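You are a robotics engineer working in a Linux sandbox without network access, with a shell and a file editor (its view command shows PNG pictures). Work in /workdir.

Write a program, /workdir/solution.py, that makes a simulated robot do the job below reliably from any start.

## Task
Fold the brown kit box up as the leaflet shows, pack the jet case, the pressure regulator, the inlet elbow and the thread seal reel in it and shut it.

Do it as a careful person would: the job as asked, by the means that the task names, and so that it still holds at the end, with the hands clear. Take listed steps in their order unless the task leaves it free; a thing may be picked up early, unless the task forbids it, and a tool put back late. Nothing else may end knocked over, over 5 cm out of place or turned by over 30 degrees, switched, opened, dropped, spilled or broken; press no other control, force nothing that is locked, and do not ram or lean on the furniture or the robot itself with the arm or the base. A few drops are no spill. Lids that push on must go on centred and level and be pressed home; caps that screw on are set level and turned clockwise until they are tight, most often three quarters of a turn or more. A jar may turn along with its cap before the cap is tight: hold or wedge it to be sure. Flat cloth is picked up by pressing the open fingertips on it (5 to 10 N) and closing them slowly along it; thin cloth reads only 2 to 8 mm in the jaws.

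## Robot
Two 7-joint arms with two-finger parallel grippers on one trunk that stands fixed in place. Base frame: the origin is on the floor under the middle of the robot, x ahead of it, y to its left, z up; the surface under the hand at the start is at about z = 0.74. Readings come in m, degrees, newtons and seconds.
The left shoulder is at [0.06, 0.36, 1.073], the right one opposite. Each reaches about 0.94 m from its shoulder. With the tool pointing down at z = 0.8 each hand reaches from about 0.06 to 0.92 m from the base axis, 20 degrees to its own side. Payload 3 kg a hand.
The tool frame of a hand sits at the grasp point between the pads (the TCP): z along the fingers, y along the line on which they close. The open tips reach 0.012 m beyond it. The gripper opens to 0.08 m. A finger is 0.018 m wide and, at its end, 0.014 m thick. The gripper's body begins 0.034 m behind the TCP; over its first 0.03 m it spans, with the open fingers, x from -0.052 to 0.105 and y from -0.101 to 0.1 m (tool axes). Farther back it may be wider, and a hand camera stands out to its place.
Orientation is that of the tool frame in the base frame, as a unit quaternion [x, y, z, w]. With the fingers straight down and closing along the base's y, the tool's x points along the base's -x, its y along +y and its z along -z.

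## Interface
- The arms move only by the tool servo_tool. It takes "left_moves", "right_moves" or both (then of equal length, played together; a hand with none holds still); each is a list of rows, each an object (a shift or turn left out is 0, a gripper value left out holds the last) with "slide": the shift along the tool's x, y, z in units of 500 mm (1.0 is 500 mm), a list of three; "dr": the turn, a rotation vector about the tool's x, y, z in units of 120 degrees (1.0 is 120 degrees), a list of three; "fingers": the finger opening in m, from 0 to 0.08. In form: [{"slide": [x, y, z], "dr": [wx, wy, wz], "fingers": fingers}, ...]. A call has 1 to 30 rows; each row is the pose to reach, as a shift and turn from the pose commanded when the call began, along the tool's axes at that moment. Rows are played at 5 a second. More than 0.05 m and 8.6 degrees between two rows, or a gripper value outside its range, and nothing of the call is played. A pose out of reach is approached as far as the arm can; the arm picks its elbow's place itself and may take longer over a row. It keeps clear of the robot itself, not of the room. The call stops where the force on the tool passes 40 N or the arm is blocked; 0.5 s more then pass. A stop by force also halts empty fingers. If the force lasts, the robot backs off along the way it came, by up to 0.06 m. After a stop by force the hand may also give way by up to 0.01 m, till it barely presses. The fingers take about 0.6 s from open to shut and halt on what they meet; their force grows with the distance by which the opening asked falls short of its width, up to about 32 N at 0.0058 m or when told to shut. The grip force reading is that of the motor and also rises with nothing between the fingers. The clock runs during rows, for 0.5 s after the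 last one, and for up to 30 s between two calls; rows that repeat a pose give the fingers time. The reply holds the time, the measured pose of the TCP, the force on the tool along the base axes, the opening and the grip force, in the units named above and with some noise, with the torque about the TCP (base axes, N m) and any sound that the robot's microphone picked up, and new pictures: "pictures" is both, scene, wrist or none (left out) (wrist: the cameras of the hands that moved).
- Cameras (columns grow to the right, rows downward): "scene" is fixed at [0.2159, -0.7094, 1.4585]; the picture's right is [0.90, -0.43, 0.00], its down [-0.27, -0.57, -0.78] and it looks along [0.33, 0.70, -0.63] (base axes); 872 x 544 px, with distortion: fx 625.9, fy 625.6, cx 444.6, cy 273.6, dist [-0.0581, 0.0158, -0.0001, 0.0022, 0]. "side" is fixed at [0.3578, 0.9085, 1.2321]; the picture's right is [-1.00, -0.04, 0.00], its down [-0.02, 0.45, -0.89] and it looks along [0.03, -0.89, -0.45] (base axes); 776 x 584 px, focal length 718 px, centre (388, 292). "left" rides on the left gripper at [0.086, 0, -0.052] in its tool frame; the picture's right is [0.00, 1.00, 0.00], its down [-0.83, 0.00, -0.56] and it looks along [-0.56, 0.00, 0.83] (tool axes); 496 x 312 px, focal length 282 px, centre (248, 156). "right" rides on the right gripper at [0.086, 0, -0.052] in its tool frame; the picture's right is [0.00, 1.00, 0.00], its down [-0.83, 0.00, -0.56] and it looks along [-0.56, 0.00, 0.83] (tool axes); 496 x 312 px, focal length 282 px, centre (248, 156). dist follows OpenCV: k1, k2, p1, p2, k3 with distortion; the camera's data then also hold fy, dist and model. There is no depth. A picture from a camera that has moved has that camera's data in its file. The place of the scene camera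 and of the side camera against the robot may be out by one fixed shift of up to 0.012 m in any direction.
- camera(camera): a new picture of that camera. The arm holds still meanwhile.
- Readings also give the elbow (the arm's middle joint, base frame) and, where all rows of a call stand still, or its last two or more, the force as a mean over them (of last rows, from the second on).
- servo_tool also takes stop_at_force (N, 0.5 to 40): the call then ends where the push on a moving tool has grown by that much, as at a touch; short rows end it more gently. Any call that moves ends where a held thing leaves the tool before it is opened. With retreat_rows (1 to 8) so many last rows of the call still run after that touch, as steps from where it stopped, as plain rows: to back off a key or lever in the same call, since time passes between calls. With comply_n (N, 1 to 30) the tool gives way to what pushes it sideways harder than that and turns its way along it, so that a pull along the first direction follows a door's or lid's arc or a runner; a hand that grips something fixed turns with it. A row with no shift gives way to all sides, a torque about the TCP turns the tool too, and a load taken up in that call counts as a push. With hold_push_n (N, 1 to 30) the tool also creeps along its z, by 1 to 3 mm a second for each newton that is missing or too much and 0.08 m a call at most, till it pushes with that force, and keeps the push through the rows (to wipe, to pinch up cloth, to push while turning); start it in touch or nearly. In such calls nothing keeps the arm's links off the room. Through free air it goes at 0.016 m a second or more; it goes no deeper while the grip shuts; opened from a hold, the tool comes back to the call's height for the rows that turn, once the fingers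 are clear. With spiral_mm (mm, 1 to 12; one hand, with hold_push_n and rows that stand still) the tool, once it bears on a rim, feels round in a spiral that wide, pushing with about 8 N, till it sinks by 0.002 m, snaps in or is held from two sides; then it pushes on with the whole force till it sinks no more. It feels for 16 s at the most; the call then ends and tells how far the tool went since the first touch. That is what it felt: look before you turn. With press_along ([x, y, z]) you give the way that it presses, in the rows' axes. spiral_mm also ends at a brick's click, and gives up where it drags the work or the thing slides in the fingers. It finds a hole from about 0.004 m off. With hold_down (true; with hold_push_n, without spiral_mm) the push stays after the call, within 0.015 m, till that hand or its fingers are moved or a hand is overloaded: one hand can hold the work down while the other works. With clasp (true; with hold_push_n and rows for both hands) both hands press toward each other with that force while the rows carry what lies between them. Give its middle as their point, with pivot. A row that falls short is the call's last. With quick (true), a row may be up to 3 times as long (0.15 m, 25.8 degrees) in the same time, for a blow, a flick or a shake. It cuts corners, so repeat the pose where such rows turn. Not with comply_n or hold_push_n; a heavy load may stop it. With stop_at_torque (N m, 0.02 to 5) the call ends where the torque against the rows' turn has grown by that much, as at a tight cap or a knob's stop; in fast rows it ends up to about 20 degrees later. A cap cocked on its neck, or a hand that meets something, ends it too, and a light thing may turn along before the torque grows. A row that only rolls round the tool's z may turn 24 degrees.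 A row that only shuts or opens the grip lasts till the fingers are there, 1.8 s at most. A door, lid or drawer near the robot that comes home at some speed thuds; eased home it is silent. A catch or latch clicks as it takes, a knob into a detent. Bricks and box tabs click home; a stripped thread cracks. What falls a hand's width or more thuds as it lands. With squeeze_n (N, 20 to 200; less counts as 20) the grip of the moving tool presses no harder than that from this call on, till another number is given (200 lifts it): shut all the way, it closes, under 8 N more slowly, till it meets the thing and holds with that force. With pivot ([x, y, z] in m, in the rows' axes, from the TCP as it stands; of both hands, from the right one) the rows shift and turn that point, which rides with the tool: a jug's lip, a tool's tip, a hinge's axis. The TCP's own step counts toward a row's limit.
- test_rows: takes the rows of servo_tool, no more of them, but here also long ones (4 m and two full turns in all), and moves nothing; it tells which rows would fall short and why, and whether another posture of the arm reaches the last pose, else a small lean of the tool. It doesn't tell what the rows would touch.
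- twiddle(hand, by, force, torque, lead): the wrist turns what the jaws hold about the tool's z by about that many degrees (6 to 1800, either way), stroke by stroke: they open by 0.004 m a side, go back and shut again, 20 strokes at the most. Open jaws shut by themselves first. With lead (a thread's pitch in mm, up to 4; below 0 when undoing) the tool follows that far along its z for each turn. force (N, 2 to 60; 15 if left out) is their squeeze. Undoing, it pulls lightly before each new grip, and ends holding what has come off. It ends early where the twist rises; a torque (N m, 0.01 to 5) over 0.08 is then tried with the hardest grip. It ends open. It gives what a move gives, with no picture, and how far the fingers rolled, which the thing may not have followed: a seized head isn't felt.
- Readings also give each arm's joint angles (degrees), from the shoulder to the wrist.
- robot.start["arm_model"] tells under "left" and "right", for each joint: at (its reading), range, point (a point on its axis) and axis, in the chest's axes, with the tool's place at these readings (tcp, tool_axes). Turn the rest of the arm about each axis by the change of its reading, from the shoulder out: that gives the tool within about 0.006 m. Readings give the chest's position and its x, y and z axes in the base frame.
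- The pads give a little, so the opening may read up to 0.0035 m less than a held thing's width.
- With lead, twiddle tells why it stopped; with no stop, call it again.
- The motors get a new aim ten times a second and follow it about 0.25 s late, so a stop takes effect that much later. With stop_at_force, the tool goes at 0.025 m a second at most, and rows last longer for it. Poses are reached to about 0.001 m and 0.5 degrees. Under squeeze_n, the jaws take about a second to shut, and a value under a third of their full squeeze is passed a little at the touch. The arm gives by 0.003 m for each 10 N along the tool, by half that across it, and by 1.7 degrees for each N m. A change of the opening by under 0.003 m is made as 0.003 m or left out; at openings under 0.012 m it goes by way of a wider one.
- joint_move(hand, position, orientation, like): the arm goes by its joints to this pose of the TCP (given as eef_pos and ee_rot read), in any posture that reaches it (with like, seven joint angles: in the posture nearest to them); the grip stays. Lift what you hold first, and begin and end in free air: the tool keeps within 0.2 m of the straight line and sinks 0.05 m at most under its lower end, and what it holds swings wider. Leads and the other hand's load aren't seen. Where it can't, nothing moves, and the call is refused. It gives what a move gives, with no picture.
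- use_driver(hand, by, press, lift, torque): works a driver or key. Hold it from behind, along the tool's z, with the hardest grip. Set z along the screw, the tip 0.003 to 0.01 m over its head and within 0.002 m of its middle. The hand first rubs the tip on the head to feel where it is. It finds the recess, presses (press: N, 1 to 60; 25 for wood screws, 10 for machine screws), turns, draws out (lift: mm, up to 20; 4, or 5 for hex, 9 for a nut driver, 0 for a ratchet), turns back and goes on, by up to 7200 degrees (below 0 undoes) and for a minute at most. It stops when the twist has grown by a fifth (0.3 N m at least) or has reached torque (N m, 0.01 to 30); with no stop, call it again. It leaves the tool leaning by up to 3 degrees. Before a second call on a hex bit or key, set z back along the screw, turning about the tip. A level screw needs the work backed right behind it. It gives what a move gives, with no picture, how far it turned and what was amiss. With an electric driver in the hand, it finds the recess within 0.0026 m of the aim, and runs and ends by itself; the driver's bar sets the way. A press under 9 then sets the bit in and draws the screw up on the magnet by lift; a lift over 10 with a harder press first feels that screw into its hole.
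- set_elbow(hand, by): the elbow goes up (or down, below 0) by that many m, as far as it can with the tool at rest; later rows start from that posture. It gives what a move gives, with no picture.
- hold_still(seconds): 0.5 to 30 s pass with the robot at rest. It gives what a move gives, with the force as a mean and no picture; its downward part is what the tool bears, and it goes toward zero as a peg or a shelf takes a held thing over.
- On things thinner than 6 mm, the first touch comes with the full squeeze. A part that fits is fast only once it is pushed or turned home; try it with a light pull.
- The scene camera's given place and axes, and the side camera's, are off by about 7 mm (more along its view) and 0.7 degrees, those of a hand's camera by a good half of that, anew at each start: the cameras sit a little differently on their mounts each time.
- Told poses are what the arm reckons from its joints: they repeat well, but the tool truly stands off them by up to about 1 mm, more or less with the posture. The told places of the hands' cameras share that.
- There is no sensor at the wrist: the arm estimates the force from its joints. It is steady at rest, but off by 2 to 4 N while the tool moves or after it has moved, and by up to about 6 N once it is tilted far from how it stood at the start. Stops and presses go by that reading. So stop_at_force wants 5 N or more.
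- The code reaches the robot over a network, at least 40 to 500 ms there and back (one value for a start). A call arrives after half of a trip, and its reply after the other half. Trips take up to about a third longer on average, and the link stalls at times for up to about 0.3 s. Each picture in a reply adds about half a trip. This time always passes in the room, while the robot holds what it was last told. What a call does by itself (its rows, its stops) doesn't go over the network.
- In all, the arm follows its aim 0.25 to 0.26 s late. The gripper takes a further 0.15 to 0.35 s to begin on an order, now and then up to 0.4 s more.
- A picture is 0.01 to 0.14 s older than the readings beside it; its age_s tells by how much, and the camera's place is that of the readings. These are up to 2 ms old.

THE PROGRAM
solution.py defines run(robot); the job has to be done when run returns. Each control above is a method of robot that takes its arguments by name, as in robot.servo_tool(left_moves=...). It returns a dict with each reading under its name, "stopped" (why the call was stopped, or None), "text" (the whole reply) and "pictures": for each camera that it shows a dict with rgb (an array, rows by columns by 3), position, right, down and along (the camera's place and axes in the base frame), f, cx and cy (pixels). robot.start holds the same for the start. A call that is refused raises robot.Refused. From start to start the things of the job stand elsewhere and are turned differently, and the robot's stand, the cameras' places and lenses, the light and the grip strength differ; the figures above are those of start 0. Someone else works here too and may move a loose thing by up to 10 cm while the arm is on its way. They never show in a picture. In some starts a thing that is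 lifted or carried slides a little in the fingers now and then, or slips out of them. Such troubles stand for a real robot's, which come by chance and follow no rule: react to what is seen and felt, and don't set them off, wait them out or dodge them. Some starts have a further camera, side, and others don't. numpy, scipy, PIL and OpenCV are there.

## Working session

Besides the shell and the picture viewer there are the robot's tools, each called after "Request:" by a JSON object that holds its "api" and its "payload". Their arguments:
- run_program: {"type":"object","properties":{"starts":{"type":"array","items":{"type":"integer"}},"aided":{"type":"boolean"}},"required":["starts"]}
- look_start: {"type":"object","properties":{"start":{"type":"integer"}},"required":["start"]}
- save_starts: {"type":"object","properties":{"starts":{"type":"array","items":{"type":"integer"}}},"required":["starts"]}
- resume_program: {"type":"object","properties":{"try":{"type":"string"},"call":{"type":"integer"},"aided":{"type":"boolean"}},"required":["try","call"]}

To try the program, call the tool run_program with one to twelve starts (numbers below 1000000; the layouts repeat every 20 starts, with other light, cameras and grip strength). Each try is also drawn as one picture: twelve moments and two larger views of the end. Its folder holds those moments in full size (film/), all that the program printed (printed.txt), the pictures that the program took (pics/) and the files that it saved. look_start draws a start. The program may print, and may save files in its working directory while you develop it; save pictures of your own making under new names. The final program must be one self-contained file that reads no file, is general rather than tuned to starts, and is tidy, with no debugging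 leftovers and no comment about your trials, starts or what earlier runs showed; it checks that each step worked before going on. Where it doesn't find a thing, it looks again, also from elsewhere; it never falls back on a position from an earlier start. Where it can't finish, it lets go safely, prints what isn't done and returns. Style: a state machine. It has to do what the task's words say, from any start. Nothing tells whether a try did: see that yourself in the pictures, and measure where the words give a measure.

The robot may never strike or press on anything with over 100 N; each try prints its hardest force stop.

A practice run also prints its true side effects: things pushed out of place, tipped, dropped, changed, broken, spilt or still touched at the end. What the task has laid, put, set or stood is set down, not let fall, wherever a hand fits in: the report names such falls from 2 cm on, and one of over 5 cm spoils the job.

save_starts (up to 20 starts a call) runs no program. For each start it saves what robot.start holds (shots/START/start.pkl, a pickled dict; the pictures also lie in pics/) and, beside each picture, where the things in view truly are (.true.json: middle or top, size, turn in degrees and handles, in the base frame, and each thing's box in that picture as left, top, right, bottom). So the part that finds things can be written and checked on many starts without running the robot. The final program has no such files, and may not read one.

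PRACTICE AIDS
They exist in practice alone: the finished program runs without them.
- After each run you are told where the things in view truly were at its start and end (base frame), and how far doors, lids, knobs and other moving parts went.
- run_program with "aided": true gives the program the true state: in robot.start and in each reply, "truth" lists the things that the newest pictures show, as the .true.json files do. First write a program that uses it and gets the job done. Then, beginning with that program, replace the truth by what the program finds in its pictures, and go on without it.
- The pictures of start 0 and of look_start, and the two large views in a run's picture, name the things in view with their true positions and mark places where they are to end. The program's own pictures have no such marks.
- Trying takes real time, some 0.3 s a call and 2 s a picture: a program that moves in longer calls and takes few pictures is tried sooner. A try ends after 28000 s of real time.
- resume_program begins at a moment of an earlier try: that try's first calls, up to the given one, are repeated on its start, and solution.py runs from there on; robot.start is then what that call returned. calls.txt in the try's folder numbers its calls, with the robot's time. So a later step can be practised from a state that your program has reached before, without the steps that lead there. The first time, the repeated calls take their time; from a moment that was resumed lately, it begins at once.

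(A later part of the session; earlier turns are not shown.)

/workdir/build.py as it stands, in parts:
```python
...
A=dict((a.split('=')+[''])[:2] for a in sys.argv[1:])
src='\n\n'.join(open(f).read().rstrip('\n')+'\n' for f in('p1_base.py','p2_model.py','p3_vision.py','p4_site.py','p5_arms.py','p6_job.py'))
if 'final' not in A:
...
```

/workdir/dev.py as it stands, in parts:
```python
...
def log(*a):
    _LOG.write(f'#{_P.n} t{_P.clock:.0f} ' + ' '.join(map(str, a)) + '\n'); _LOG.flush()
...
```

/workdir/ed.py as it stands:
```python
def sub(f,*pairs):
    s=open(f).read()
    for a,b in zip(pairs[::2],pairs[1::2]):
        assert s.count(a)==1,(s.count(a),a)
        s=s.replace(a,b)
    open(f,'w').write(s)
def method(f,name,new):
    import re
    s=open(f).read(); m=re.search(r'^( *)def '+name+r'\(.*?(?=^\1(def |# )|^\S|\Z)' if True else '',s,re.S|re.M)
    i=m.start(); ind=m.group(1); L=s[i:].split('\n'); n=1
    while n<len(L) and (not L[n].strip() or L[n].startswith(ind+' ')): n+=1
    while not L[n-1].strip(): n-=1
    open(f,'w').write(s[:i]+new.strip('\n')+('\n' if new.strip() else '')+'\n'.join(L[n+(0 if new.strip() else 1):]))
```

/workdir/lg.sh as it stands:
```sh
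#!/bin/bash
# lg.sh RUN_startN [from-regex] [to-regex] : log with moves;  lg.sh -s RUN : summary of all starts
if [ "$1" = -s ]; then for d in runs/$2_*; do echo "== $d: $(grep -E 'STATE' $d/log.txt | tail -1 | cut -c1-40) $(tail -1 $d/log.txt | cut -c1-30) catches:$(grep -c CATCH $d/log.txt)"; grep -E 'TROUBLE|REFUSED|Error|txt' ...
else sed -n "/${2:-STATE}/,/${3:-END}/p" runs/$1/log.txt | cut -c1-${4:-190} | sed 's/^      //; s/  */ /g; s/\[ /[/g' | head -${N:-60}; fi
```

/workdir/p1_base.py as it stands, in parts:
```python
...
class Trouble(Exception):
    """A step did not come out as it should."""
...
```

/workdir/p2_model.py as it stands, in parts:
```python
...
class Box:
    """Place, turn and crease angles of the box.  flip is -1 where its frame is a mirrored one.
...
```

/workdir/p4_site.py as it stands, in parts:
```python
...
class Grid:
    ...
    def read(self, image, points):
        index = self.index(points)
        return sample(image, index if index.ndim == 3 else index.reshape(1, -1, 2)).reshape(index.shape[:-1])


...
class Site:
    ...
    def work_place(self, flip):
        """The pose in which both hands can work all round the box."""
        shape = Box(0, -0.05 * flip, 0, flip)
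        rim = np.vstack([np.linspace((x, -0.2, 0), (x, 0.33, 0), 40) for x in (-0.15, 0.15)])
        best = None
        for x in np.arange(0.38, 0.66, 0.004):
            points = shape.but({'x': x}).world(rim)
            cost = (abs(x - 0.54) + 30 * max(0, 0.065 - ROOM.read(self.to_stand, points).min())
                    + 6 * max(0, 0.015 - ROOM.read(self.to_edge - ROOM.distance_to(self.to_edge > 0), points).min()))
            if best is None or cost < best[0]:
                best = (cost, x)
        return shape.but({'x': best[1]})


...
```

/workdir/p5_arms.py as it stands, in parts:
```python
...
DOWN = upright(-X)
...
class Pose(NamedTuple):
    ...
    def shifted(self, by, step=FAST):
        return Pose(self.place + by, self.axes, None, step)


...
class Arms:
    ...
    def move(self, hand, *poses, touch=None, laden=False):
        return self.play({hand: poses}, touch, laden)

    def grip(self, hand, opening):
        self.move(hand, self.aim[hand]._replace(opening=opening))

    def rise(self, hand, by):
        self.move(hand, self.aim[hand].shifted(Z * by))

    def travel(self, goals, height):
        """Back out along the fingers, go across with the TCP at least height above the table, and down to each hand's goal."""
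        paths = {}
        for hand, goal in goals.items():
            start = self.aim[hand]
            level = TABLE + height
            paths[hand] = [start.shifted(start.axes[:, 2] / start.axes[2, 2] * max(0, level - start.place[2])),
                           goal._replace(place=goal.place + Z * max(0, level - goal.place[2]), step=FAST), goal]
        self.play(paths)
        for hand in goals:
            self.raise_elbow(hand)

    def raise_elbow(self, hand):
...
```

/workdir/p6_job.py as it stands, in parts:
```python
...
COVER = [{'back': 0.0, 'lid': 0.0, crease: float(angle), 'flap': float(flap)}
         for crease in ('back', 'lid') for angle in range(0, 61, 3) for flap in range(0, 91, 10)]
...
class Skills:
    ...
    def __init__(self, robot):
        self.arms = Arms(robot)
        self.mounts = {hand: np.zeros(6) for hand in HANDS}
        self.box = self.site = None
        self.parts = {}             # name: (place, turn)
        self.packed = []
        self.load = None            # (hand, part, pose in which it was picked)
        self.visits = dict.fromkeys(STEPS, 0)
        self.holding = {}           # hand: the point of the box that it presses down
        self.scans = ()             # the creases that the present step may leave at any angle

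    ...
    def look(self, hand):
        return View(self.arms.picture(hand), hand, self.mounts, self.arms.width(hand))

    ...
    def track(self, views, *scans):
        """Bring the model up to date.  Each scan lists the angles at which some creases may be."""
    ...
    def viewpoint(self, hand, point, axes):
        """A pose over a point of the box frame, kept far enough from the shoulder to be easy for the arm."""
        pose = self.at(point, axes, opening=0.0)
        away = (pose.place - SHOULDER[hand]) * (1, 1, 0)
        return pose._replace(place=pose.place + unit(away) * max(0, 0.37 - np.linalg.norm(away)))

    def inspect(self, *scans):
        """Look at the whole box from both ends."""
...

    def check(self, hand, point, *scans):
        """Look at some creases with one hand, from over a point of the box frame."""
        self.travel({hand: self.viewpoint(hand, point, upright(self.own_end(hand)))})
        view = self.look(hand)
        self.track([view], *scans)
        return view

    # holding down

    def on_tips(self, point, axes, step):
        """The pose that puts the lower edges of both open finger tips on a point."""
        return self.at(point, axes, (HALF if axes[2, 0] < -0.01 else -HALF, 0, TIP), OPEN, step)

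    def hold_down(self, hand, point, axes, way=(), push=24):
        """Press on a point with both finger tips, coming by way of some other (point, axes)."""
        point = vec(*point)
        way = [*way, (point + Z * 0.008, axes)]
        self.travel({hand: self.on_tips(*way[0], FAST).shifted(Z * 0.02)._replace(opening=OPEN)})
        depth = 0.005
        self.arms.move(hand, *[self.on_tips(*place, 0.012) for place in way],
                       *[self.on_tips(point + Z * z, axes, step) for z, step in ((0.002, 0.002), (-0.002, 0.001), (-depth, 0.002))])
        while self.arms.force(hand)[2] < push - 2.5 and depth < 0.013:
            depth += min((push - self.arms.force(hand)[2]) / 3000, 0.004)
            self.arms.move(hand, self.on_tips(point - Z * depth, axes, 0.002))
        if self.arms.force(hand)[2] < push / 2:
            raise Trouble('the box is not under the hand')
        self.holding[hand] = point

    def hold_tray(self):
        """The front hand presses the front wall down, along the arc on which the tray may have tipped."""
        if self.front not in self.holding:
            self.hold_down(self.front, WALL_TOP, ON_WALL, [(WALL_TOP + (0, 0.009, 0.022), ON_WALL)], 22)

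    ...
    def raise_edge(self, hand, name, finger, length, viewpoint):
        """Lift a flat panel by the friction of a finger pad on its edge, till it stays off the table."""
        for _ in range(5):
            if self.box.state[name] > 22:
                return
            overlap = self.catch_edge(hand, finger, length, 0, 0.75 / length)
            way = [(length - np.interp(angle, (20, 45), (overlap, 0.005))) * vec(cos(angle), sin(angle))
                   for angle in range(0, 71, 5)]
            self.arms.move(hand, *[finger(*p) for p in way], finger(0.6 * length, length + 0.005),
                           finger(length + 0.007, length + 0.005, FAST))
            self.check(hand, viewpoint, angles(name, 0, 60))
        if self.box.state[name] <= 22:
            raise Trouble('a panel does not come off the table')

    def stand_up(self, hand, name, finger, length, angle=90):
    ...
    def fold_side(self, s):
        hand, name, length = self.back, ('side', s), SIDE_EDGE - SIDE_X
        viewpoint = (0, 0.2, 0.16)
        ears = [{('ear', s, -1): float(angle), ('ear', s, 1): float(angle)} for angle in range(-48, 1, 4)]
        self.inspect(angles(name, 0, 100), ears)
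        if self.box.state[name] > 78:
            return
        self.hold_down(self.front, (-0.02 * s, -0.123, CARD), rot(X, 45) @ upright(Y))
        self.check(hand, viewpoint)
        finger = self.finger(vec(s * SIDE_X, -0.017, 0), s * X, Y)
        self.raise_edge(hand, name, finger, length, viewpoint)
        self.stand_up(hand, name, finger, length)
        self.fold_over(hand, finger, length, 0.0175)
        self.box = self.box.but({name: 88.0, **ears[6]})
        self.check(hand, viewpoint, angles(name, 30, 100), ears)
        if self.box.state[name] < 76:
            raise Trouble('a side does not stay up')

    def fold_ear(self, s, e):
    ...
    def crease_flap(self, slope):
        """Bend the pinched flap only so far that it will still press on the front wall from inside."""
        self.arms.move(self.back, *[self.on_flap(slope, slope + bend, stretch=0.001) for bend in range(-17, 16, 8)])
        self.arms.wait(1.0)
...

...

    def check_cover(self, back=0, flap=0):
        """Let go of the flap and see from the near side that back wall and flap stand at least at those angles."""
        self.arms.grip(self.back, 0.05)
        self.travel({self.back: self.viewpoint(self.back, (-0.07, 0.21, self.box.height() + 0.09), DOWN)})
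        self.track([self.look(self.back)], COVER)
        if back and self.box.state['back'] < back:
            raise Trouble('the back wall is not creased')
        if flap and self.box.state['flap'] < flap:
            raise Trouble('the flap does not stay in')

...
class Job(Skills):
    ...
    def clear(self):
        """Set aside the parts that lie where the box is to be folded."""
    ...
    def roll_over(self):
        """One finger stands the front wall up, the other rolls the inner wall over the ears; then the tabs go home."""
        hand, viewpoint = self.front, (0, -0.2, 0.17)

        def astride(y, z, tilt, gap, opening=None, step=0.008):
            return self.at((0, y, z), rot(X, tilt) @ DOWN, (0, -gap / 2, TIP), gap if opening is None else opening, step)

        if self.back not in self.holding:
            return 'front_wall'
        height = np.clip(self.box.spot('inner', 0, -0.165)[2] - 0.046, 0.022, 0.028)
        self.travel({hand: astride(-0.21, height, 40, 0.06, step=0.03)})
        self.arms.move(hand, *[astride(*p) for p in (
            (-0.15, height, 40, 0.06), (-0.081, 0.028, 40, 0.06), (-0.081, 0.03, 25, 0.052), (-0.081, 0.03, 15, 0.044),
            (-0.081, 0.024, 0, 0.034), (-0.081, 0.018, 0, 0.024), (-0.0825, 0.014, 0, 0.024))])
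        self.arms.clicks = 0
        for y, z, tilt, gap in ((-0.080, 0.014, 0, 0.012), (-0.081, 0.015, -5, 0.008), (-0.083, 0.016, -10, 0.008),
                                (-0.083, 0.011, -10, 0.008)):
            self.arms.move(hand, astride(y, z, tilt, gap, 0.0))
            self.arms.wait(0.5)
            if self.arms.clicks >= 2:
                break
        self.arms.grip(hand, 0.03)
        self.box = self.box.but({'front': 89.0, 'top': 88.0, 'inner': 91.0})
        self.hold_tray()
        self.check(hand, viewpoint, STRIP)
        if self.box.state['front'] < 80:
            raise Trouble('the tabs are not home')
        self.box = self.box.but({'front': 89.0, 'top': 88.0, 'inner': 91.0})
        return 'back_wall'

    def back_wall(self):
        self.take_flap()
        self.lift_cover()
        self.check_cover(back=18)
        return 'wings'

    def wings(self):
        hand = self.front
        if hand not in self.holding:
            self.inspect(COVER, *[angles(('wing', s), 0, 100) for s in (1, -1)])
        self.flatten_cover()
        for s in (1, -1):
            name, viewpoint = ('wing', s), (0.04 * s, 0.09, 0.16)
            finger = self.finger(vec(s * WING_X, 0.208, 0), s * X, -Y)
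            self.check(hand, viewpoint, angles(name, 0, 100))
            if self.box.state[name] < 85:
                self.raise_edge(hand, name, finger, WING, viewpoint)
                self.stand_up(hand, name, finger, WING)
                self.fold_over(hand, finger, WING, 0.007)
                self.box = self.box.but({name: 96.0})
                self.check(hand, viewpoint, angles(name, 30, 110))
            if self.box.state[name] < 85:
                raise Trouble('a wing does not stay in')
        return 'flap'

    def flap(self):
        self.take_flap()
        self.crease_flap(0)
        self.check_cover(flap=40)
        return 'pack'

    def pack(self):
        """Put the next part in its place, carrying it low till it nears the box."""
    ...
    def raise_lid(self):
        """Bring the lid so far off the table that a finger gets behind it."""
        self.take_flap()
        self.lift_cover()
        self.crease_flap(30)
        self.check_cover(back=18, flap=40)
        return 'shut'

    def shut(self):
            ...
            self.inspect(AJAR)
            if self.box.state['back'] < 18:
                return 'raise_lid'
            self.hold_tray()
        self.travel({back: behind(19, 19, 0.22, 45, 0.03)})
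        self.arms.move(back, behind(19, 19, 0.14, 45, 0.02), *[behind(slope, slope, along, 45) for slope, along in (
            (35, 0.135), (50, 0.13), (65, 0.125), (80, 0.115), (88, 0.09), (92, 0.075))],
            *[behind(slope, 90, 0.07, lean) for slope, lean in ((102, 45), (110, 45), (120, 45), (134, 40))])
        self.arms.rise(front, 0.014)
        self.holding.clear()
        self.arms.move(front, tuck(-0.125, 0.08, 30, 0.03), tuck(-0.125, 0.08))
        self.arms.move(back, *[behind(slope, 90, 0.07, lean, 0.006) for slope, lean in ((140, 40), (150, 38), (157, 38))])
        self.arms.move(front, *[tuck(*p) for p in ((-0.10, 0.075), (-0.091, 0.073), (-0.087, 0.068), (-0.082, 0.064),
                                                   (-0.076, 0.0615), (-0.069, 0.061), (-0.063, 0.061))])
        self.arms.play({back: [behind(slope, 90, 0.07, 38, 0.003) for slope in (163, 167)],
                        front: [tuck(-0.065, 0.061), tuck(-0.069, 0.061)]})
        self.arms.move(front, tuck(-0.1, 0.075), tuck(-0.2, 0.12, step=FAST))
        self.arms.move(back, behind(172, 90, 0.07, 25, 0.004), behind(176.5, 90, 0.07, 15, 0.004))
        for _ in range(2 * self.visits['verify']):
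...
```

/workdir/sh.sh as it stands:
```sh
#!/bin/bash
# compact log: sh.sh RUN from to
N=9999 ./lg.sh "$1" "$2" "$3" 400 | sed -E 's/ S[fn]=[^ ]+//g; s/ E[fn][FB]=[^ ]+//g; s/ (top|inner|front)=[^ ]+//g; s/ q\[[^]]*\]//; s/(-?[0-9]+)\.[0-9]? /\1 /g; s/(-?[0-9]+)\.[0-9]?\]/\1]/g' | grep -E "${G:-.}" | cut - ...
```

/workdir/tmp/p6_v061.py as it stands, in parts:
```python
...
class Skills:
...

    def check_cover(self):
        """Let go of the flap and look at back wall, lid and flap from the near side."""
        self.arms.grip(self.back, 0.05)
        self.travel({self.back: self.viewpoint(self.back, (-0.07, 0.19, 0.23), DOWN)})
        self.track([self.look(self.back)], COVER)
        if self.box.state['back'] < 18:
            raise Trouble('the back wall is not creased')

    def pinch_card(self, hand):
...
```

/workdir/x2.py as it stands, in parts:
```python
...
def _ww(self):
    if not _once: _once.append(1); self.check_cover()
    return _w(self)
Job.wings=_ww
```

```bash
cd /workdir; grep -n -B8 -A1 "TROUBLE flap stopped" runs/063_start19/log.txt | sed -E 's/ S[fn]=[^ ]+//g; s/ E[fn][FB]=[^ ]+//g; s/  +/ /g' | cut -c1-200; echo; grep -B12 -A22 "TROUBLE clear" runs/063_start9/log.txt | sed -E 's/  +/ /g' | cut -c1-170; for s in 7 19 9 12; do grep STATE runs/063_start$s/log.txt | awk '{printf "%s:%s ",$4,$2}'; echo; done
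```

```text
330- #324 t670 s r [-21.7 208.9 20.5] F[ 0.2 -0.3 2.6] w79.8 q[64 52 -17 91 19 39 -52] LLW=171
331- #326 t674 s r [-77.4 209. 76.8] F[ 1.2 -0. -0.5] w80.0 q[71 40 -20 103 18 39 -48] LLW=99
332- #327 t676 s r [-39.9 90.7 172.6] F[ 0.8 -1.4 0.5] w0.0 q[67 22 -26 117 13 44 -57]
333-#328 t676 fit n126 sh0.000 (0.539,-0.050,1.0) err(0.5,-1.4,1.0) tilt4 front=89 top=88/83 inner=91/96 back=0/6 lid=0/-2 Wf=96/100 Wn=102/99
334-#328 t676 STATE flap
335- #329 t678 s l [ 2.3 311.1 17.4] F[-1.7 -1.1 1.3] w80.0 q[-55 50 51 137 8 16 70] L=-2
336- #329 t678 s r [-39.8 92.6 172.4] F[-0.2 -1.3 0.7] w0.0 q[67 22 -26 117 13 44 -57]
337-#329 t678 txt ['stopped in row 2 (left hand): the force on the tool passed its limit at 40 N (the readings are from after the stop); the commanded pose is now the measured one']
338:#329 t678 TROUBLE flap stopped in row 2 (left hand): the force on the tool passed its limit at 40 N (the readings are from after the stop); the commanded pose is now the measured one ['flap', 'tak
339- #330 t678 s l [ 2.3 311. 17.5] F[-1.6 -1.6 0.8] w79.8 q[-55 50 51 137 8 16 70]

 #36 t55 s l [157.7 402.4 52.8] F[ 1.3 -1.4 0.3] w50.6 q[3 32 -6 121 7 28 -8]
 #37 t56 s l [158.2 402.3 36. ] F[-0.7 0.7 2. ] w50.6 q[3 34 -5 120 7 26 -8]
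 #38 t58 s l [158.4 402.3 20.5] F[ 0.3 -0.4 0. ] w50.6 q[2 36 -5 119 7 25 -8]
 #39 t59 s l [158.4 402.3 20.6] F[ 0.4 -0.4 0.2] w58.7 q[3 36 -5 119 7 25 -8]
 #40 t61 s l [158. 402.7 100.7] F[ 0.4 0.2 -0.4] w58.7 q[4 25 -7 122 5 33 -6]
#40 t61 STATE clear
 #41 t64 s l [ 22.6 486.4 300. ] F[0.8 0.3 1.7] w58.7 q[2 -20 -10 144 -4 55 -5]
 #42 t67 s r [ -18.7 -288.7 104.8] F[-1.4 -0.3 -1.8] w79.9 q[19 37 -17 102 14 43 1]
#43 t67 parts regulator(0.717,-0.317,176)err[-1.4 0.8]2
 #44 t69 s r [ -19.1 -287.1 42.3] F[-0.4 0.3 0.2] w64.1 q[17 44 -14 100 16 38 -2]
 #45 t70 s r [ -19.3 -286.5 20.6] F[-1.8 0.1 0.6] w64.1 q[16 47 -13 99 16 36 -2]
 #46 t72 s r [ -19.3 -286.5 20.6] F[-1.9 0.3 0.1] w0.0 q[16 47 -13 99 16 36 -2]
#46 t72 TROUBLE clear the pressure regulator is not between the fingers ['clear', 'pick']
 #47 t74 s l [ 22.9 486.3 299.7] F[0.5 0.8 0.2] w73.6 q[2 -20 -10 144 -4 55 -5]
 #48 t75 s r [ -19.3 -286.5 20.5] F[-1.8 0.1 0.2] w14.9 q[16 47 -13 99 16 36 -2]
 #49 t79 s l [ 23. 486.3 299.7] F[1.9 0.9 0.4] w73.6 q[2 -20 -10 144 -4 55 -5]
 #49 t79 s r [-276.6 -297.7 300.3] F[-0.8 0.1 -2. ] w14.9 q[18 -21 -25 144 -10 56 0]
 #50 t81 s l [ -0.9 366.8 429.6] F[ 1. -0.9 -1.6] w0.0 q[8 -1 -2 103 3 108 6]
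 #50 t81 s r [-214.7 -193.1 429.8] F[-2.8 2.6 0.9] w0.0 q[24 -1 -18 103 3 108 7]
 #53 t84 s l [ 17.7 359.6 410.4] F[ 1. -0.3 -0.2] w0.0 q[8 -12 -1 119 1 81 7]
 #53 t84 s r [-195.7 -199.9 410.5] F[-1.6 0.9 -0.7] w0.0 q[24 -13 -16 119 -2 81 10]
#55 t84 fit n695 sh0.000 (0.631,-0.042,21.0) err(0.2,1.1,-0.0) tilt0
#55 t84 STATE clear
 #56 t87 s l [ 23.5 485.6 300.5] F[1.8 2. 0. ] w0.0 q[2 -20 -9 144 -4 55 -5]
 #57 t90 s r [ -18.8 -287.4 105.1] F[-1.2 0. -1.6] w79.9 q[18 37 -15 102 13 43 0]
#58 t90 parts regulator(0.762,-0.355,176)err[-2.3 2. ]-1
 #59 t93 s r [ 10.3 -338.6 104.9] F[-0.4 1.1 -1.9] w79.9 q[13 44 -15 90 14 48 -3]
#60 t93 parts regulator(0.763,-0.356,178)err[-1.2 0.5]1
 #61 t95 s r [ 10.5 -340.5 41.8] F[-0.4 0.6 0.5] w64.1 q[11 50 -13 88 14 43 -6]
 #62 t97 s r [ 11.2 -341. 20.5] F[-0.1 -0.3 0.5] w64.1 q[10 53 -12 86 15 42 -6]
 #63 t99 s r [ 9.5 -340.7 20.6] F[ 0.8 -2.4 -0.1] w39.6 q[11 53 -12 87 15 42 -6]
 #64 t101 s r [ -8.1 -368.8 52.3] F[ 1.2 -1.4 -1.1] w39.6 q[8 48 -12 90 14 43 -10]
 #65 t102 s r [ -8.7 -369.6 36.7] F[-1. 1.3 -1.3] w39.6 q[8 50 -12 90 14 42 -10]
 #66 t104 s r [ -8. -369.9 20.8] F[-1.9 0.5 -0.4] w39.6 q[8 52 -12 89 14 41 -10]
 #67 t105 s r [ -8. -369.9 21. ] F[-2. 0.4 0.8] w47.5 q[8 52 -12 89 14 41 -10]
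survey:t0 calibrate:t5 clear:t25 clear:t52 clear:t73 near_side:t73 shift:t147 shift:t168 far_side:t171 ears:t242 ears:t340 front_wall:t347 roll_over:t386 back_wall:t423 wings:t530 flap:t654 flap:t744 flap:t799 
survey:t0 calibrate:t6 clear:t23 clear:t45 clear:t65 near_side:t65 shift:t143 shift:t168 far_side:t171 ears:t249 ears:t348 front_wall:t356 roll_over:t397 back_wall:t432 wings:t546 flap:t676 flap:t700 flap:t780 
survey:t0 calibrate:t5 clear:t22 clear:t43 clear:t61 clear:t84 clear:t107 clear:t127 near_side:t127 shift:t205 shift:t226 far_side:t229 ears:t306 ears:t405 front_wall:t412 roll_over:t452 back_wall:t488 wings:t617 wings:t660 
survey:t0 calibrate:t4 clear:t18 clear:t38 clear:t55 clear:t70 near_side:t70 shift:t138 shift:t158 far_side:t161 ears:t230 ears:t322 front_wall:t329 roll_over:t365 back_wall:t395 wings:t495 flap:t596 flap:t678 flap:t732 
```

```bash
cd /workdir && cat > sm.py <<'E'
# sm.py RUN : per start, per state: duration, max force, fits
import sys,re,glob,numpy as np
for d in sorted(glob.glob(f'runs/{sys.argv[1]}*')):
    L=open(d+'/log.txt').read().split('\n'); out=[]; cur=None
    for l in L:
        m=re.match(r'#(\d+) t(\d+) STATE (\w+)',l)
        if m: cur=[m[3],int(m[2]),0,0,0,int(m[1])]; out.append(cur); continue
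        if cur is None: continue
        m=re.search(r'F\[([^\]]*)\]',l)
        if m: cur[2]=max(cur[2],np.linalg.norm([float(x) for x in m[1].split()]))
        if ' fit ' in l:
            cur[3]+=1; e=re.search(r'err\(([^)]*)\)',l)
            if e: cur[4]=max(cur[4],*[abs(float(x)) for x in e[1].split(',')[:2]])
    end=int(re.search(r' t(\d+)',[l for l in L if l][-1])[1]) if L[-2].startswith('#') else 0
    T=[c[1] for c in out]+[end]
    print(d[5:],' '.join(f"{c[0][:6]}#{c[5]}:{T[i+1]-c[1]}s/F{c[2]:.0f}/{c[3]}f/e{c[4]:.0f}" for i,c in enumerate(out) if T[i+1]-c[1]>4 and c[0] not in('survey','clear')))
    for l in L:
        if re.search('TROUBLE|REFUSED|Error|txt',l) and not re.search(r"heard: click|can: row 1'|as much as was asked",l) and not ('txt' in l and ('passed its limit' in l or 'short by' in l and 0)): print('     ',l[:230])
E
python3 sm.py 063 | grep -v "meet the other\|stretched"; N=75 G="fit|F\[-?1[0-9]|F\[[-0-9]* -?[12][0-9]" ./sh.sh 063_start19 "STATE wings" "STATE flap" 150
```

```text
063_start12 calibr#6:14s/F3/1f/e1 near_s#51:68s/F25/5f/e2 shift#91:20s/F2/1f/e0 far_si#104:69s/F25/5f/e1 ears#145:92s/F26/1f/e1 ears#185:7s/F4/1f/e0 front_#189:36s/F17/3f/e3 roll_o#206:30s/F21/1f/e1 back_w#220:100s/F24/5f/e1 wings#268:101s/F26/7f/e2 flap#329:82s/F24/4f/e2 flap#373:54s/F24/3f/e2 flap#402:40s/F24/2f/e1
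063_start19 calibr#6:17s/F2/1f/e0 near_s#40:78s/F24/5f/e1 shift#80:25s/F2/1f/e0 far_si#92:78s/F23/5f/e1 ears#132:99s/F27/1f/e0 ears#172:8s/F1/1f/e1 front_#176:41s/F15/3f/e4 roll_o#195:35s/F25/1f/e2 back_w#210:114s/F23/5f/e2 wings#258:130s/F27/8f/e2 flap#328:24s/F2/1f/e2 flap#341:80s/F23/4f/e2 flap#378:45s/F25/2f/e2
      #329 t678 TROUBLE flap stopped in row 2 (left hand): the force on the tool passed its limit at 40 N (the readings are from after the stop); the commanded pose is now the measured one ['flap', 'take_flap', 'inspect', 'travel']
063_start7 calibr#6:20s/F2/1f/e0 near_s#45:74s/F28/5f/e1 shift#85:21s/F3/1f/e0 far_si#97:71s/F24/5f/e1 ears#135:98s/F24/1f/e0 ears#175:7s/F3/1f/e1 front_#179:39s/F17/3f/e3 roll_o#197:37s/F21/1f/e2 back_w#214:107s/F24/5f/e2 wings#261:124s/F27/8f/e2 flap#328:90s/F25/4f/e2 flap#372:55s/F25/3f/e2 flap#400:46s/F23/2f/e1
063_start9 calibr#6:17s/F2/1f/e1 near_s#79:78s/F23/5f/e1 shift#120:21s/F2/1f/e1 far_si#132:77s/F24/5f/e1 ears#173:99s/F26/1f/e1 ears#213:7s/F3/1f/e0 front_#217:40s/F17/3f/e3 roll_o#235:36s/F22/1f/e1 back_w#252:129s/F22/6f/e2 wings#307:43s/F28/2f/e1 wings#326:27s/F26/2f/e0
      #46 t72 TROUBLE clear the pressure regulator is not between the fingers ['clear', 'pick']
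#263 t561 fit n101 sh0.000 (0.536,-0.052,0.2) err(-1.6,-1.2,0.2) tilt0 back=0/3 lid=0/-4 Wf=4/0
#266 t568 s r [94 207 15] F[12 0 -0] w80.0
#267 t570 s r [93 206 14] F[14 0 -0] w80 B[0.533, -0.051, 0.746]0.0
#268 t571 s r [92 205 15] F[14 0 0] w80.1
#269 t572 s r [92 205 15] F[16 -1 -0] w80 B[0.53, -0.051, 0.746]-1 BW=5
#270 t573 s r [91 205 15] F[17 -1 -0] w80 RLW=3 L=-2
#273 t580 fit n88 sh0.000 (0.528,-0.052,-1.0) err(-0.8,-0.6,-0.0) tilt4 back=0/5 lid=0/-2 Wf=11/9
#276 t587 s r [95 209 15] F[10 3 1] w80 RLW=12
#277 t588 s r [94 208 16] F[14 1 2] w80 RLW=14 L=-0
#278 t590 s r [93 207 17] F[16 1 4 ] w80 B[0.527, -0.051, 0.748]-1.0
#279 t591 s r [93 208 18] F[17 1 3] w80.1
#280 t592 s r [92 207 18] F[17 0 3] w80.1
#281 t593 s r [92 207 18] F[18 -0 3] w80.1
#284 t600 fit n93 sh0.000 (0.524,-0.052,-1.5) err(-0.7,-0.7,0.5) tilt2 back=0/5 lid=0/-4 Wf=28/32
#296 t619 fit n98 sh0.000 (0.526,-0.052,-1.3) err(0.0,-0.9,0.7) tilt4 back=0/5 lid=0/-2 Wf=98/100
#298 t622 fit n101 sh0.000 (0.526,-0.052,-1.2) err(0.4,-0.6,-0.2) tilt4 back=0/5 lid=0/-2 Wf=98/100
#302 t630 s r [-93 209 13] F[-12 -6 5] w80.0
#303 t631 s r [-92 209 13] F[-11 -3 3] w80 B[0.53, -0.05, 0.748]-1.0
#304 t632 s r [-91 209 13] F[-16 -6 7] w80.0
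#307 t639 fit n100 sh0.000 (0.534,-0.050,-0.2) err(-0.7,-0.4,-0.2) tilt4 back=0/6 lid=0/-2 Wf=98/100 Wn=8/8
#311 t647 s r [-92 209 13] F[-11 -2 5] w80.0
#312 t648 s r [-92 209 13] F[-17 -5 7] w80.1
#313 t650 s r [-91 209 13] F[-17 -6 7] w80.1
#316 t656 fit n102 sh0.000 (0.538,-0.050,0.2) err(-1.0,-0.6,0.2) tilt2 back=0/5 lid=0/-4 Wf=97/100 Wn=30/30
#328 t676 fit n126 sh0.000 (0.539,-0.050,1.0) err(0.5,-1.4,1.0) tilt4 back=0/6 lid=0/-2 Wf=96/100 Wn=102/99
```

```bash
cd /workdir && python3 - <<'E'
from ed import *
f='p6_job.py'
sub(f,"""        for hand in goals:
            self.holding.pop(hand, None)
        self.arms.travel""","""        for hand in set(goals) & self.holding:
            self.lift_off(hand)
        self.arms.travel""",
"""    def hold_tray(self):""","""    def lift_off(self, hand):
        self.holding.remove(hand)
        self.arms.move(hand, self.arms.aim[hand].shifted(Z * 0.014, 0.005))

    def hold_tray(self):""",
"self.holding = {}           # hand: the point of the box that it presses down","self.holding = set()        # the hands that press the box down",
"self.holding[hand] = point","self.holding.add(hand)",
"""        self.arms.rise(front, 0.014)
        self.holding.clear()
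""","""        self.lift_off(front)
""",
"""        self.crease_flap(0)
        self.check_cover(flap=40)
""","""        self.crease_flap(0)
        self.arms.grip(self.back, 0.05)
        self.inspect(COVER)
        self.expect({'flap': 40}, 'the flap does not stay in')
""",
"""        self.check_cover(back=18)
""","""        self.check_cover()
""",
"""        self.check_cover(back=18, flap=40)
""","""        self.check_cover()
        self.expect({'flap': 40}, 'the flap does not stay in')
""")
method(f,'check_cover','''
    def check_cover(self):
        """Let go of the flap and see from the near side that the back wall keeps the lid off the table."""
        self.arms.grip(self.back, 0.05)
        self.travel({self.back: self.viewpoint(self.back, (-0.07, 0.19, 0.23), DOWN)})
        self.track([self.look(self.back)], COVER)
        self.expect('back', 18, 'the back wall is not creased')
''')
s=open(f).read()
s=s.replace("self.expect({'flap': 40},","self.expect('flap', 40,")
open(f,'w').write(s)
sub(f,"""    # holding down
""","""    def expect(self, crease, least, complaint):
        if self.box.state[crease] < least:
            raise Trouble(complaint)

    # holding down
""",
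"""        if self.box.state[name] <= 22:
            raise Trouble('a panel does not come off the table')
""","""        self.expect(name, 22, 'a panel does not come off the table')
""",
"""        if self.box.state[name] < 76:
            raise Trouble('a side does not stay up')
""","""        self.expect(name, 76, 'a side does not stay up')
""",
"""        if self.box.state['front'] < 80:
            raise Trouble('the tabs are not home')
""","""        self.expect('front', 80, 'the tabs are not home')
""",
"""            if self.box.state[name] < 85:
                raise Trouble('a wing does not stay in')
""","""            self.expect(name, 85, 'a wing does not stay in')
""")
method('p5_arms.py','rise','')
sub('p4_site.py',"shape = Box(0, -0.05 * flip, 0, flip)","shape = Box(0, -0.06 * flip, 0, flip)","np.arange(0.38, 0.66, 0.004)","np.arange(0.38, 0.553, 0.004)")
E
grep -n "\.rise(" p*.py; python3 build.py max=3 keep=0 && timeout 550 python3 mock.py 0 2>&1 | tail -2 | cut -c1-100,700-; python3 build.py max=2
```

```text
#0 t0 STATE survey;#6 t4 STATE calibrate;#18 t16 STATE clear;#29 t32 STATE clear;#40 t50 STATE clear
time 782.399999999999 pics 69
```

Request:
{"api": "run_program", "payload": {"starts": [0,1,2,4], "aided": true}}

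```text
start 0: the program ran to its end; ended at 440 s after 246 calls; force stops 0; side effects: kit box lid is still touched; picture: runs/064_start0/film.png
truly, at the start (base frame, m): brown kit box middle [0.538, 0.105, 0.741], turned 156.0 degrees; jet case middle [0.443, -0.28, 0.75], turned -94.0 degrees; brown kit box inside top [0.537, 0.104, 0.742], turned 156.0 degrees; pressure regulator middle [0.643, -0.352, 0.751], turned -113.0 degrees; inlet elbow middle [0.555, 0.383, 0.75], turned 9.0 degrees; thread seal reel middle [0.405, 0.411, 0.749], turned 77.0 degrees; brown kit box right front ear middle [0.469, 0.25, 0.741], turned to -0.0 degrees (shut 90.0, open 0.0); brown kit box wall top middle [0.591, 0.225, 0.741], turned to -0.0 degrees (shut 90.0, open 0.0); brown kit box front wall middle [0.579, 0.2, 0.741], turned to -0.0 degrees (shut 90.0, open 0.0); brown kit box inner wall middle [0.602, 0.251, 0.741], turned to -0.0 degrees (shut 90.0, open 0.0); brown kit box right side middle [0.426, 0.154, 0.741], turned to 0.0 degrees (shut 90.0, open 0.0); brown kit box left lid wing middle [0.557, -0.128, 0.741], turned to 0.0 degrees (shut 90.0, open 0.0); brown kit box left back ear middle [0.607, -0.038, 0.741], turned to 0.0 degrees (shut 90.0, open 0.0); leaflet middle [0.815, -0.048, 0.873], turned -97.0 degrees; brown kit box left front ear middle [0.691, 0.152, 0.741], turned to -0.0 degrees (shut 90.0, open 0.0); brown kit box right back ear middle [0.385, 0.06, 0.741], turned to 0.0 degrees (shut 90.0, open 0.0)
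truly, at the end (base frame, m): brown kit box middle [0.483, 0.06, 0.741], turned 178.0 degrees; jet case middle [0.439, -0.382, 0.75], turned -180.0 degrees; brown kit box inside top [0.483, 0.059, 0.742], turned 178.0 degrees; pressure regulator middle [0.645, -0.382, 0.751], turned 180.0 degrees; inlet elbow middle [0.555, 0.402, 0.75], turned 89.0 degrees; thread seal reel middle [0.405, 0.411, 0.749], turned 77.0 degrees; brown kit box lid flap middle [0.474, -0.237, 0.741], turned to 0.5 degrees (shut 90.0, open 0.0); brown kit box right back ear middle [0.412, -0.013, 0.766], turned to 90.5 degrees (shut 90.0, open 0.0); brown kit box lid middle [0.476, -0.142, 0.741], turned to -0.0 degrees (shut 90.0, open 0.0); brown kit box back wall middle [0.479, -0.043, 0.741], turned to -0.0 degrees (shut 90.0, open 0.0); brown kit box right lid wing middle [0.365, -0.142, 0.741], turned to 0.3 degrees (shut 90.0, open 0.0); brown kit box left lid wing middle [0.588, -0.149, 0.741], turned to 0.1 degrees (shut 90.0, open 0.0); brown kit box right side middle [0.387, 0.063, 0.767], turned to 90.4 degrees (shut 90.0, open 0.0); brown kit box left back ear middle [0.549, -0.017, 0.766], turned to 90.4 degrees (shut 90.0, open 0.0); brown kit box right front ear middle [0.418, 0.141, 0.766], turned to 83.3 degrees (shut 90.0, open 0.0); brown kit box left side middle [0.579, 0.057, 0.767], turned to 90.2 degrees (shut 90.0, open 0.0)
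truly, parts that move: brown kit box right front ear turns from 90 (shut) to 0 (open) degrees: -0 at the start, -72.3 to 152.2 on the way, 83.3 at the end; brown kit box wall top turns from 90 (shut) to 0 (open) degrees: -0 at the start, -0 to 1.1 on the way, 1 at the end; brown kit box front wall turns from 90 (shut) to 0 (open) degrees: -0 at the start, -0.1 to 1.1 on the way, 0.3 at the end; brown kit box inner wall turns from 90 (shut) to 0 (open) degrees: -0 at the start, -0 to -0 on the way, -0 at the end; brown kit box right side turns from 90 (shut) to 0 (open) degrees: 0 at the start, 0 to 163.1 on the way, 90.4 at the end; brown kit box left lid wing turns from 90 (shut) to 0 (open) degrees: 0 at the start, 0 to 0.1 on the way, 0.1 at the end; brown kit box left back ear turns from 90 (shut) to 0 (open) degrees: 0 at the start, -66.9 to 155.9 on the way, 90.4 at the end; brown kit box left front ear turns from 90 (shut) to 0 (open) degrees: -0 at the start, -66.6 to 152.7 on the way, 83.5 at the end
making room: the jet case is not between the fingers
the ears: the card is not between the fingers
stopped by harness ['clear', 'ears', 'ears']

start 1: the program ran to its end; ended at 828 s after 466 calls; force stops 0; side effects: none; picture: runs/064_start1/film.png
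truly, at the start (base frame, m): brown kit box middle [0.457, -0.109, 0.741], turned 25.0 degrees; jet case middle [0.373, -0.407, 0.75], turned 147.0 degrees; brown kit box inside top [0.456, -0.107, 0.742], turned 25.0 degrees; pressure regulator middle [0.473, -0.433, 0.751], turned -29.0 degrees; inlet elbow middle [0.452, 0.286, 0.75], turned -82.0 degrees; thread seal reel middle [0.605, 0.2, 0.749], turned -133.0 degrees; brown kit box inner wall middle [0.523, -0.253, 0.741], turned to -0.0 degrees (shut 90.0, open 0.0); brown kit box wall top middle [0.512, -0.228, 0.741], turned to -0.0 degrees (shut 90.0, open 0.0); brown kit box right lid wing middle [0.472, 0.125, 0.741], turned to 0.0 degrees (shut 90.0, open 0.0); brown kit box right back ear middle [0.524, 0.036, 0.741], turned to 0.0 degrees (shut 90.0, open 0.0); brown kit box left front ear middle [0.39, -0.254, 0.741], turned to -0.0 degrees (shut 90.0, open 0.0); brown kit box front wall middle [0.5, -0.203, 0.741], turned to -0.0 degrees (shut 90.0, open 0.0); brown kit box lid middle [0.372, 0.075, 0.741], turned to -0.0 degrees (shut 90.0, open 0.0); brown kit box back wall middle [0.413, -0.015, 0.741], turned to -0.0 degrees (shut 90.0, open 0.0); brown kit box lid flap middle [0.332, 0.161, 0.741], turned to 0.0 degrees (shut 90.0, open 0.0); brown kit box right side middle [0.567, -0.058, 0.741], turned to 0.0 degrees (shut 90.0, open 0.0)
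truly, at the end (base frame, m): brown kit box middle [0.473, -0.055, 0.741], turned 2.0 degrees; jet case middle [0.427, -0.077, 0.752], turned -178.0 degrees; brown kit box inside top [0.473, -0.054, 0.742], turned 2.0 degrees; pressure regulator middle [0.517, -0.072, 0.753], turned 2.0 degrees; inlet elbow middle [0.431, -0.017, 0.753], turned -174.0 degrees; thread seal reel middle [0.507, -0.013, 0.751], turned -161.0 degrees; brown kit box wall top middle [0.476, -0.131, 0.792], turned to 85.1 degrees (shut 90.0, open 0.0); brown kit box front wall middle [0.476, -0.134, 0.767], turned to 89.5 degrees (shut 90.0, open 0.0); brown kit box inner wall middle [0.475, -0.128, 0.767], turned to 94.0 degrees (shut 90.0, open 0.0); brown kit box lid flap middle [0.475, -0.124, 0.768], turned to 86.5 degrees (shut 90.0, open 0.0); brown kit box left front ear middle [0.408, -0.133, 0.767], turned to 89.6 degrees (shut 90.0, open 0.0); brown kit box right front ear middle [0.543, -0.129, 0.767], turned to 89.6 degrees (shut 90.0, open 0.0); brown kit box lid middle [0.473, -0.049, 0.791], turned to 93.3 degrees (shut 90.0, open 0.0)
truly, parts that move: brown kit box inner wall turns from 90 (shut) to 0 (open) degrees: -0 at the start, -0 to 108.6 on the way, 94 at the end; brown kit box wall top turns from 90 (shut) to 0 (open) degrees: -0 at the start, -0 to 99.1 on the way, 85.1 at the end; brown kit box right lid wing turns from 90 (shut) to 0 (open) degrees: 0 at the start, 0 to 172 on the way, 96.3 at the end; brown kit box right back ear turns from 90 (shut) to 0 (open) degrees: 0 at the start, -44.6 to 154.9 on the way, 89.4 at the end; brown kit box left front ear turns from 90 (shut) to 0 (open) degrees: -0 at the start, -49.3 to 152.9 on the way, 89.6 at the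 end; brown kit box front wall turns from 90 (shut) to 0 (open) degrees: -0 at the start, -0.1 to 90.5 on the way, 89.5 at the end; brown kit box lid turns from 90 (shut) to 0 (open) degrees: -0 at the start, -4.3 to 93.3 on the way, 93.3 at the end; brown kit box back wall turns from 90 (shut) to 0 (open) degrees: -0 at the start, -0.5 to 90.5 on the way, 87.6 at the end
The box is folded, packed and shut.

start 2: the program ran to its end; ended at 992 s after 548 calls; force stops 0; side effects: none; picture: runs/064_start2/film.png
truly, at the start (base frame, m): brown kit box middle [0.559, -0.165, 0.741], turned -7.0 degrees; jet case middle [0.438, -0.383, 0.75], turned 7.0 degrees; brown kit box inside top [0.559, -0.164, 0.742], turned -7.0 degrees; pressure regulator middle [0.588, -0.544, 0.751], turned 115.0 degrees; inlet elbow middle [0.442, 0.221, 0.75], turned -62.0 degrees; thread seal reel middle [0.591, 0.226, 0.749], turned -168.0 degrees; brown kit box left lid wing middle [0.472, 0.052, 0.741], turned to 0.0 degrees (shut 90.0, open 0.0); brown kit box lid middle [0.582, 0.036, 0.741], turned to 0.0 degrees (shut 90.0, open 0.0); brown kit box left back ear middle [0.45, -0.049, 0.741], turned to 0.0 degrees (shut 90.0, open 0.0); brown kit box lid flap middle [0.594, 0.13, 0.741], turned to 0.0 degrees (shut 90.0, open 0.0); brown kit box back wall middle [0.571, -0.062, 0.741], turned to -0.0 degrees (shut 90.0, open 0.0); brown kit box inner wall middle [0.54, -0.323, 0.741], turned to -0.0 degrees (shut 90.0, open 0.0); brown kit box wall top middle [0.543, -0.296, 0.741], turned to -0.0 degrees (shut 90.0, open 0.0); brown kit box left side middle [0.438, -0.151, 0.741], turned to 0.0 degrees (shut 90.0, open 0.0); brown kit box right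 lid wing middle [0.694, 0.026, 0.741], turned to 0.0 degrees (shut 90.0, open 0.0); brown kit box front wall middle [0.546, -0.268, 0.741], turned to -0.0 degrees (shut 90.0, open 0.0)
truly, at the end (base frame, m): brown kit box middle [0.537, -0.053, 0.741], turned 3.0 degrees; jet case middle [0.492, -0.076, 0.752], turned 3.0 degrees; brown kit box inside top [0.537, -0.051, 0.742], turned 3.0 degrees; pressure regulator middle [0.578, -0.073, 0.753], turned -178.0 degrees; inlet elbow middle [0.495, -0.017, 0.753], turned -89.0 degrees; thread seal reel middle [0.57, -0.013, 0.751], turned 165.0 degrees; brown kit box wall top middle [0.541, -0.128, 0.792], turned to 92.1 degrees (shut 90.0, open 0.0); brown kit box left front ear middle [0.474, -0.132, 0.767], turned to 89.6 degrees (shut 90.0, open 0.0); brown kit box front wall middle [0.541, -0.131, 0.767], turned to 89.4 degrees (shut 90.0, open 0.0); brown kit box lid flap middle [0.541, -0.121, 0.771], turned to 87.6 degrees (shut 90.0, open 0.0); brown kit box inner wall middle [0.541, -0.125, 0.767], turned to 87.1 degrees (shut 90.0, open 0.0); brown kit box right front ear middle [0.608, -0.125, 0.767], turned to 89.6 degrees (shut 90.0, open 0.0)
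truly, parts that move: brown kit box left lid wing turns from 90 (shut) to 0 (open) degrees: 0 at the start, 0 to 172 on the way, 97.9 at the end; brown kit box lid turns from 90 (shut) to 0 (open) degrees: 0 at the start, -4.6 to 92.1 on the way, 92.1 at the end; brown kit box left back ear turns from 90 (shut) to 0 (open) degrees: 0 at the start, -65 to 156.1 on the way, 89.4 at the end; brown kit box lid flap turns from 90 (shut) to 0 (open) degrees: 0 at the start, -0.2 to 104.3 on the way, 87.6 at the end; brown kit box back wall turns from 90 (shut) to 0 (open) degrees: -0 at the start, -1.9 to 90.5 on the way, 87.6 at the end; brown kit box inner wall turns from 90 (shut) to 0 (open) degrees: -0 at the start, -0 to 105.2 on the way, 87.1 at the end; brown kit box wall top turns from 90 (shut) to 0 (open) degrees: -0 at the start, -0 to 99.2 on the way, 92.1 at the end; brown kit box left side turns from 90 (shut) to 0 (open) degrees: 0 at the start, 0 to 161.2 on the way, 89.5 at the end
packing: the pressure regulator is not between the fingers
The box is folded, packed and shut.

start 4: the program ran to its end; ended at 502 s after 288 calls; force stops 0; side effects: kit box back is still touched; picture: runs/064_start4/film.png
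truly, at the start (base frame, m): brown kit box middle [0.463, -0.148, 0.741], turned 12.0 degrees; jet case middle [0.46, -0.501, 0.75], turned 100.0 degrees; brown kit box inside top [0.462, -0.146, 0.742], turned 12.0 degrees; pressure regulator middle [0.597, -0.509, 0.751], turned -10.0 degrees; inlet elbow middle [0.523, 0.218, 0.75], turned 110.0 degrees; thread seal reel middle [0.634, 0.121, 0.749], turned 136.0 degrees; brown kit box inner wall middle [0.497, -0.303, 0.741], turned to -0.0 degrees (shut 90.0, open 0.0); brown kit box wall top middle [0.491, -0.276, 0.741], turned to -0.0 degrees (shut 90.0, open 0.0); brown kit box right lid wing middle [0.528, 0.077, 0.741], turned to 0.0 degrees (shut 90.0, open 0.0); brown kit box lid middle [0.419, 0.05, 0.741], turned to 0.0 degrees (shut 90.0, open 0.0); brown kit box lid flap middle [0.399, 0.143, 0.741], turned to 0.0 degrees (shut 90.0, open 0.0); brown kit box left front ear middle [0.366, -0.276, 0.741], turned to -0.0 degrees (shut 90.0, open 0.0); brown kit box front wall middle [0.485, -0.249, 0.741], turned to -0.0 degrees (shut 90.0, open 0.0); brown kit box right back ear middle [0.559, -0.021, 0.741], turned to 0.0 degrees (shut 90.0, open 0.0); brown kit box back wall middle [0.44, -0.047, 0.741], turned to -0.0 degrees (shut 90.0, open 0.0); brown kit box left lid wing middle [0.309, 0.029, 0.741], turned to 0.0 degrees (shut 90.0, open 0.0)
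truly, at the end (base frame, m): brown kit box middle [0.512, -0.05, 0.742], turned 1.0 degrees; jet case middle [0.46, -0.501, 0.75], turned 100.0 degrees; brown kit box inside top [0.512, -0.048, 0.743], turned 1.0 degrees; pressure regulator middle [0.597, -0.509, 0.751], turned -10.0 degrees; inlet elbow middle [0.523, 0.382, 0.75], turned 180.0 degrees; thread seal reel middle [0.75, 0.254, 0.749], turned 166.0 degrees; brown kit box back wall middle [0.51, 0.054, 0.741], turned to 0.4 degrees (shut 90.0, open 0.0); brown kit box lid middle [0.507, 0.153, 0.742], turned to 0.4 degrees (shut 90.0, open 0.0); brown kit box left back ear middle [0.441, 0.024, 0.767], turned to 89.7 degrees (shut 90.0, open 0.0); brown kit box right back ear middle [0.58, 0.028, 0.767], turned to 89.4 degrees (shut 90.0, open 0.0); brown kit box left lid wing middle [0.395, 0.153, 0.742], turned to 0.2 degrees (shut 90.0, open 0.0); brown kit box right lid wing middle [0.619, 0.159, 0.742], turned to 0.2 degrees (shut 90.0, open 0.0); brown kit box left side middle [0.415, -0.052, 0.767], turned to 88.0 degrees (shut 90.0, open 0.0); brown kit box right side middle [0.609, -0.047, 0.767], turned to 88.0 degrees (shut 90.0, open 0.0); brown kit box inner wall middle [0.515, -0.149, 0.8], turned to 72.8 degrees (shut 90.0, open 0.0); brown kit box wall top middle [0.515, -0.165, 0.78], turned to 19.9 degrees (shut 90.0, open 0.0)
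truly, parts that move: brown kit box inner wall turns from 90 (shut) to 0 (open) degrees: -0 at the start, -0 to 128.5 on the way, 72.8 at the end; brown kit box wall top turns from 90 (shut) to 0 (open) degrees: -0 at the start, -10.7 to 99.1 on the way, 19.9 at the end; brown kit box right lid wing turns from 90 (shut) to 0 (open) degrees: 0 at the start, 0 to 0.2 on the way, 0.2 at the end; brown kit box lid turns from 90 (shut) to 0 (open) degrees: 0 at the start, -0.6 to 0.8 on the way, 0.4 at the end; brown kit box lid flap turns from 90 (shut) to 0 (open) degrees: 0 at the start, 0 to 0.2 on the way, 0.2 at the end; brown kit box left front ear turns from 90 (shut) to 0 (open) degrees: -0 at the start, -48.8 to 152.2 on the way, 85 at the end; brown kit box front wall turns from 90 (shut) to 0 (open) degrees: -0 at the start, -0.2 to 90.5 on the way, 43.2 at the end; brown kit box right back ear turns from 90 (shut) to 0 (open) degrees: 0 at the start, -45.1 to 155.9 on the way, 89.4 at the end
locking the front wall: the tabs are not home
locking the front wall: the tabs are not home
stopped by harness ['roll_over', 'roll_over', 'roll_over']
```

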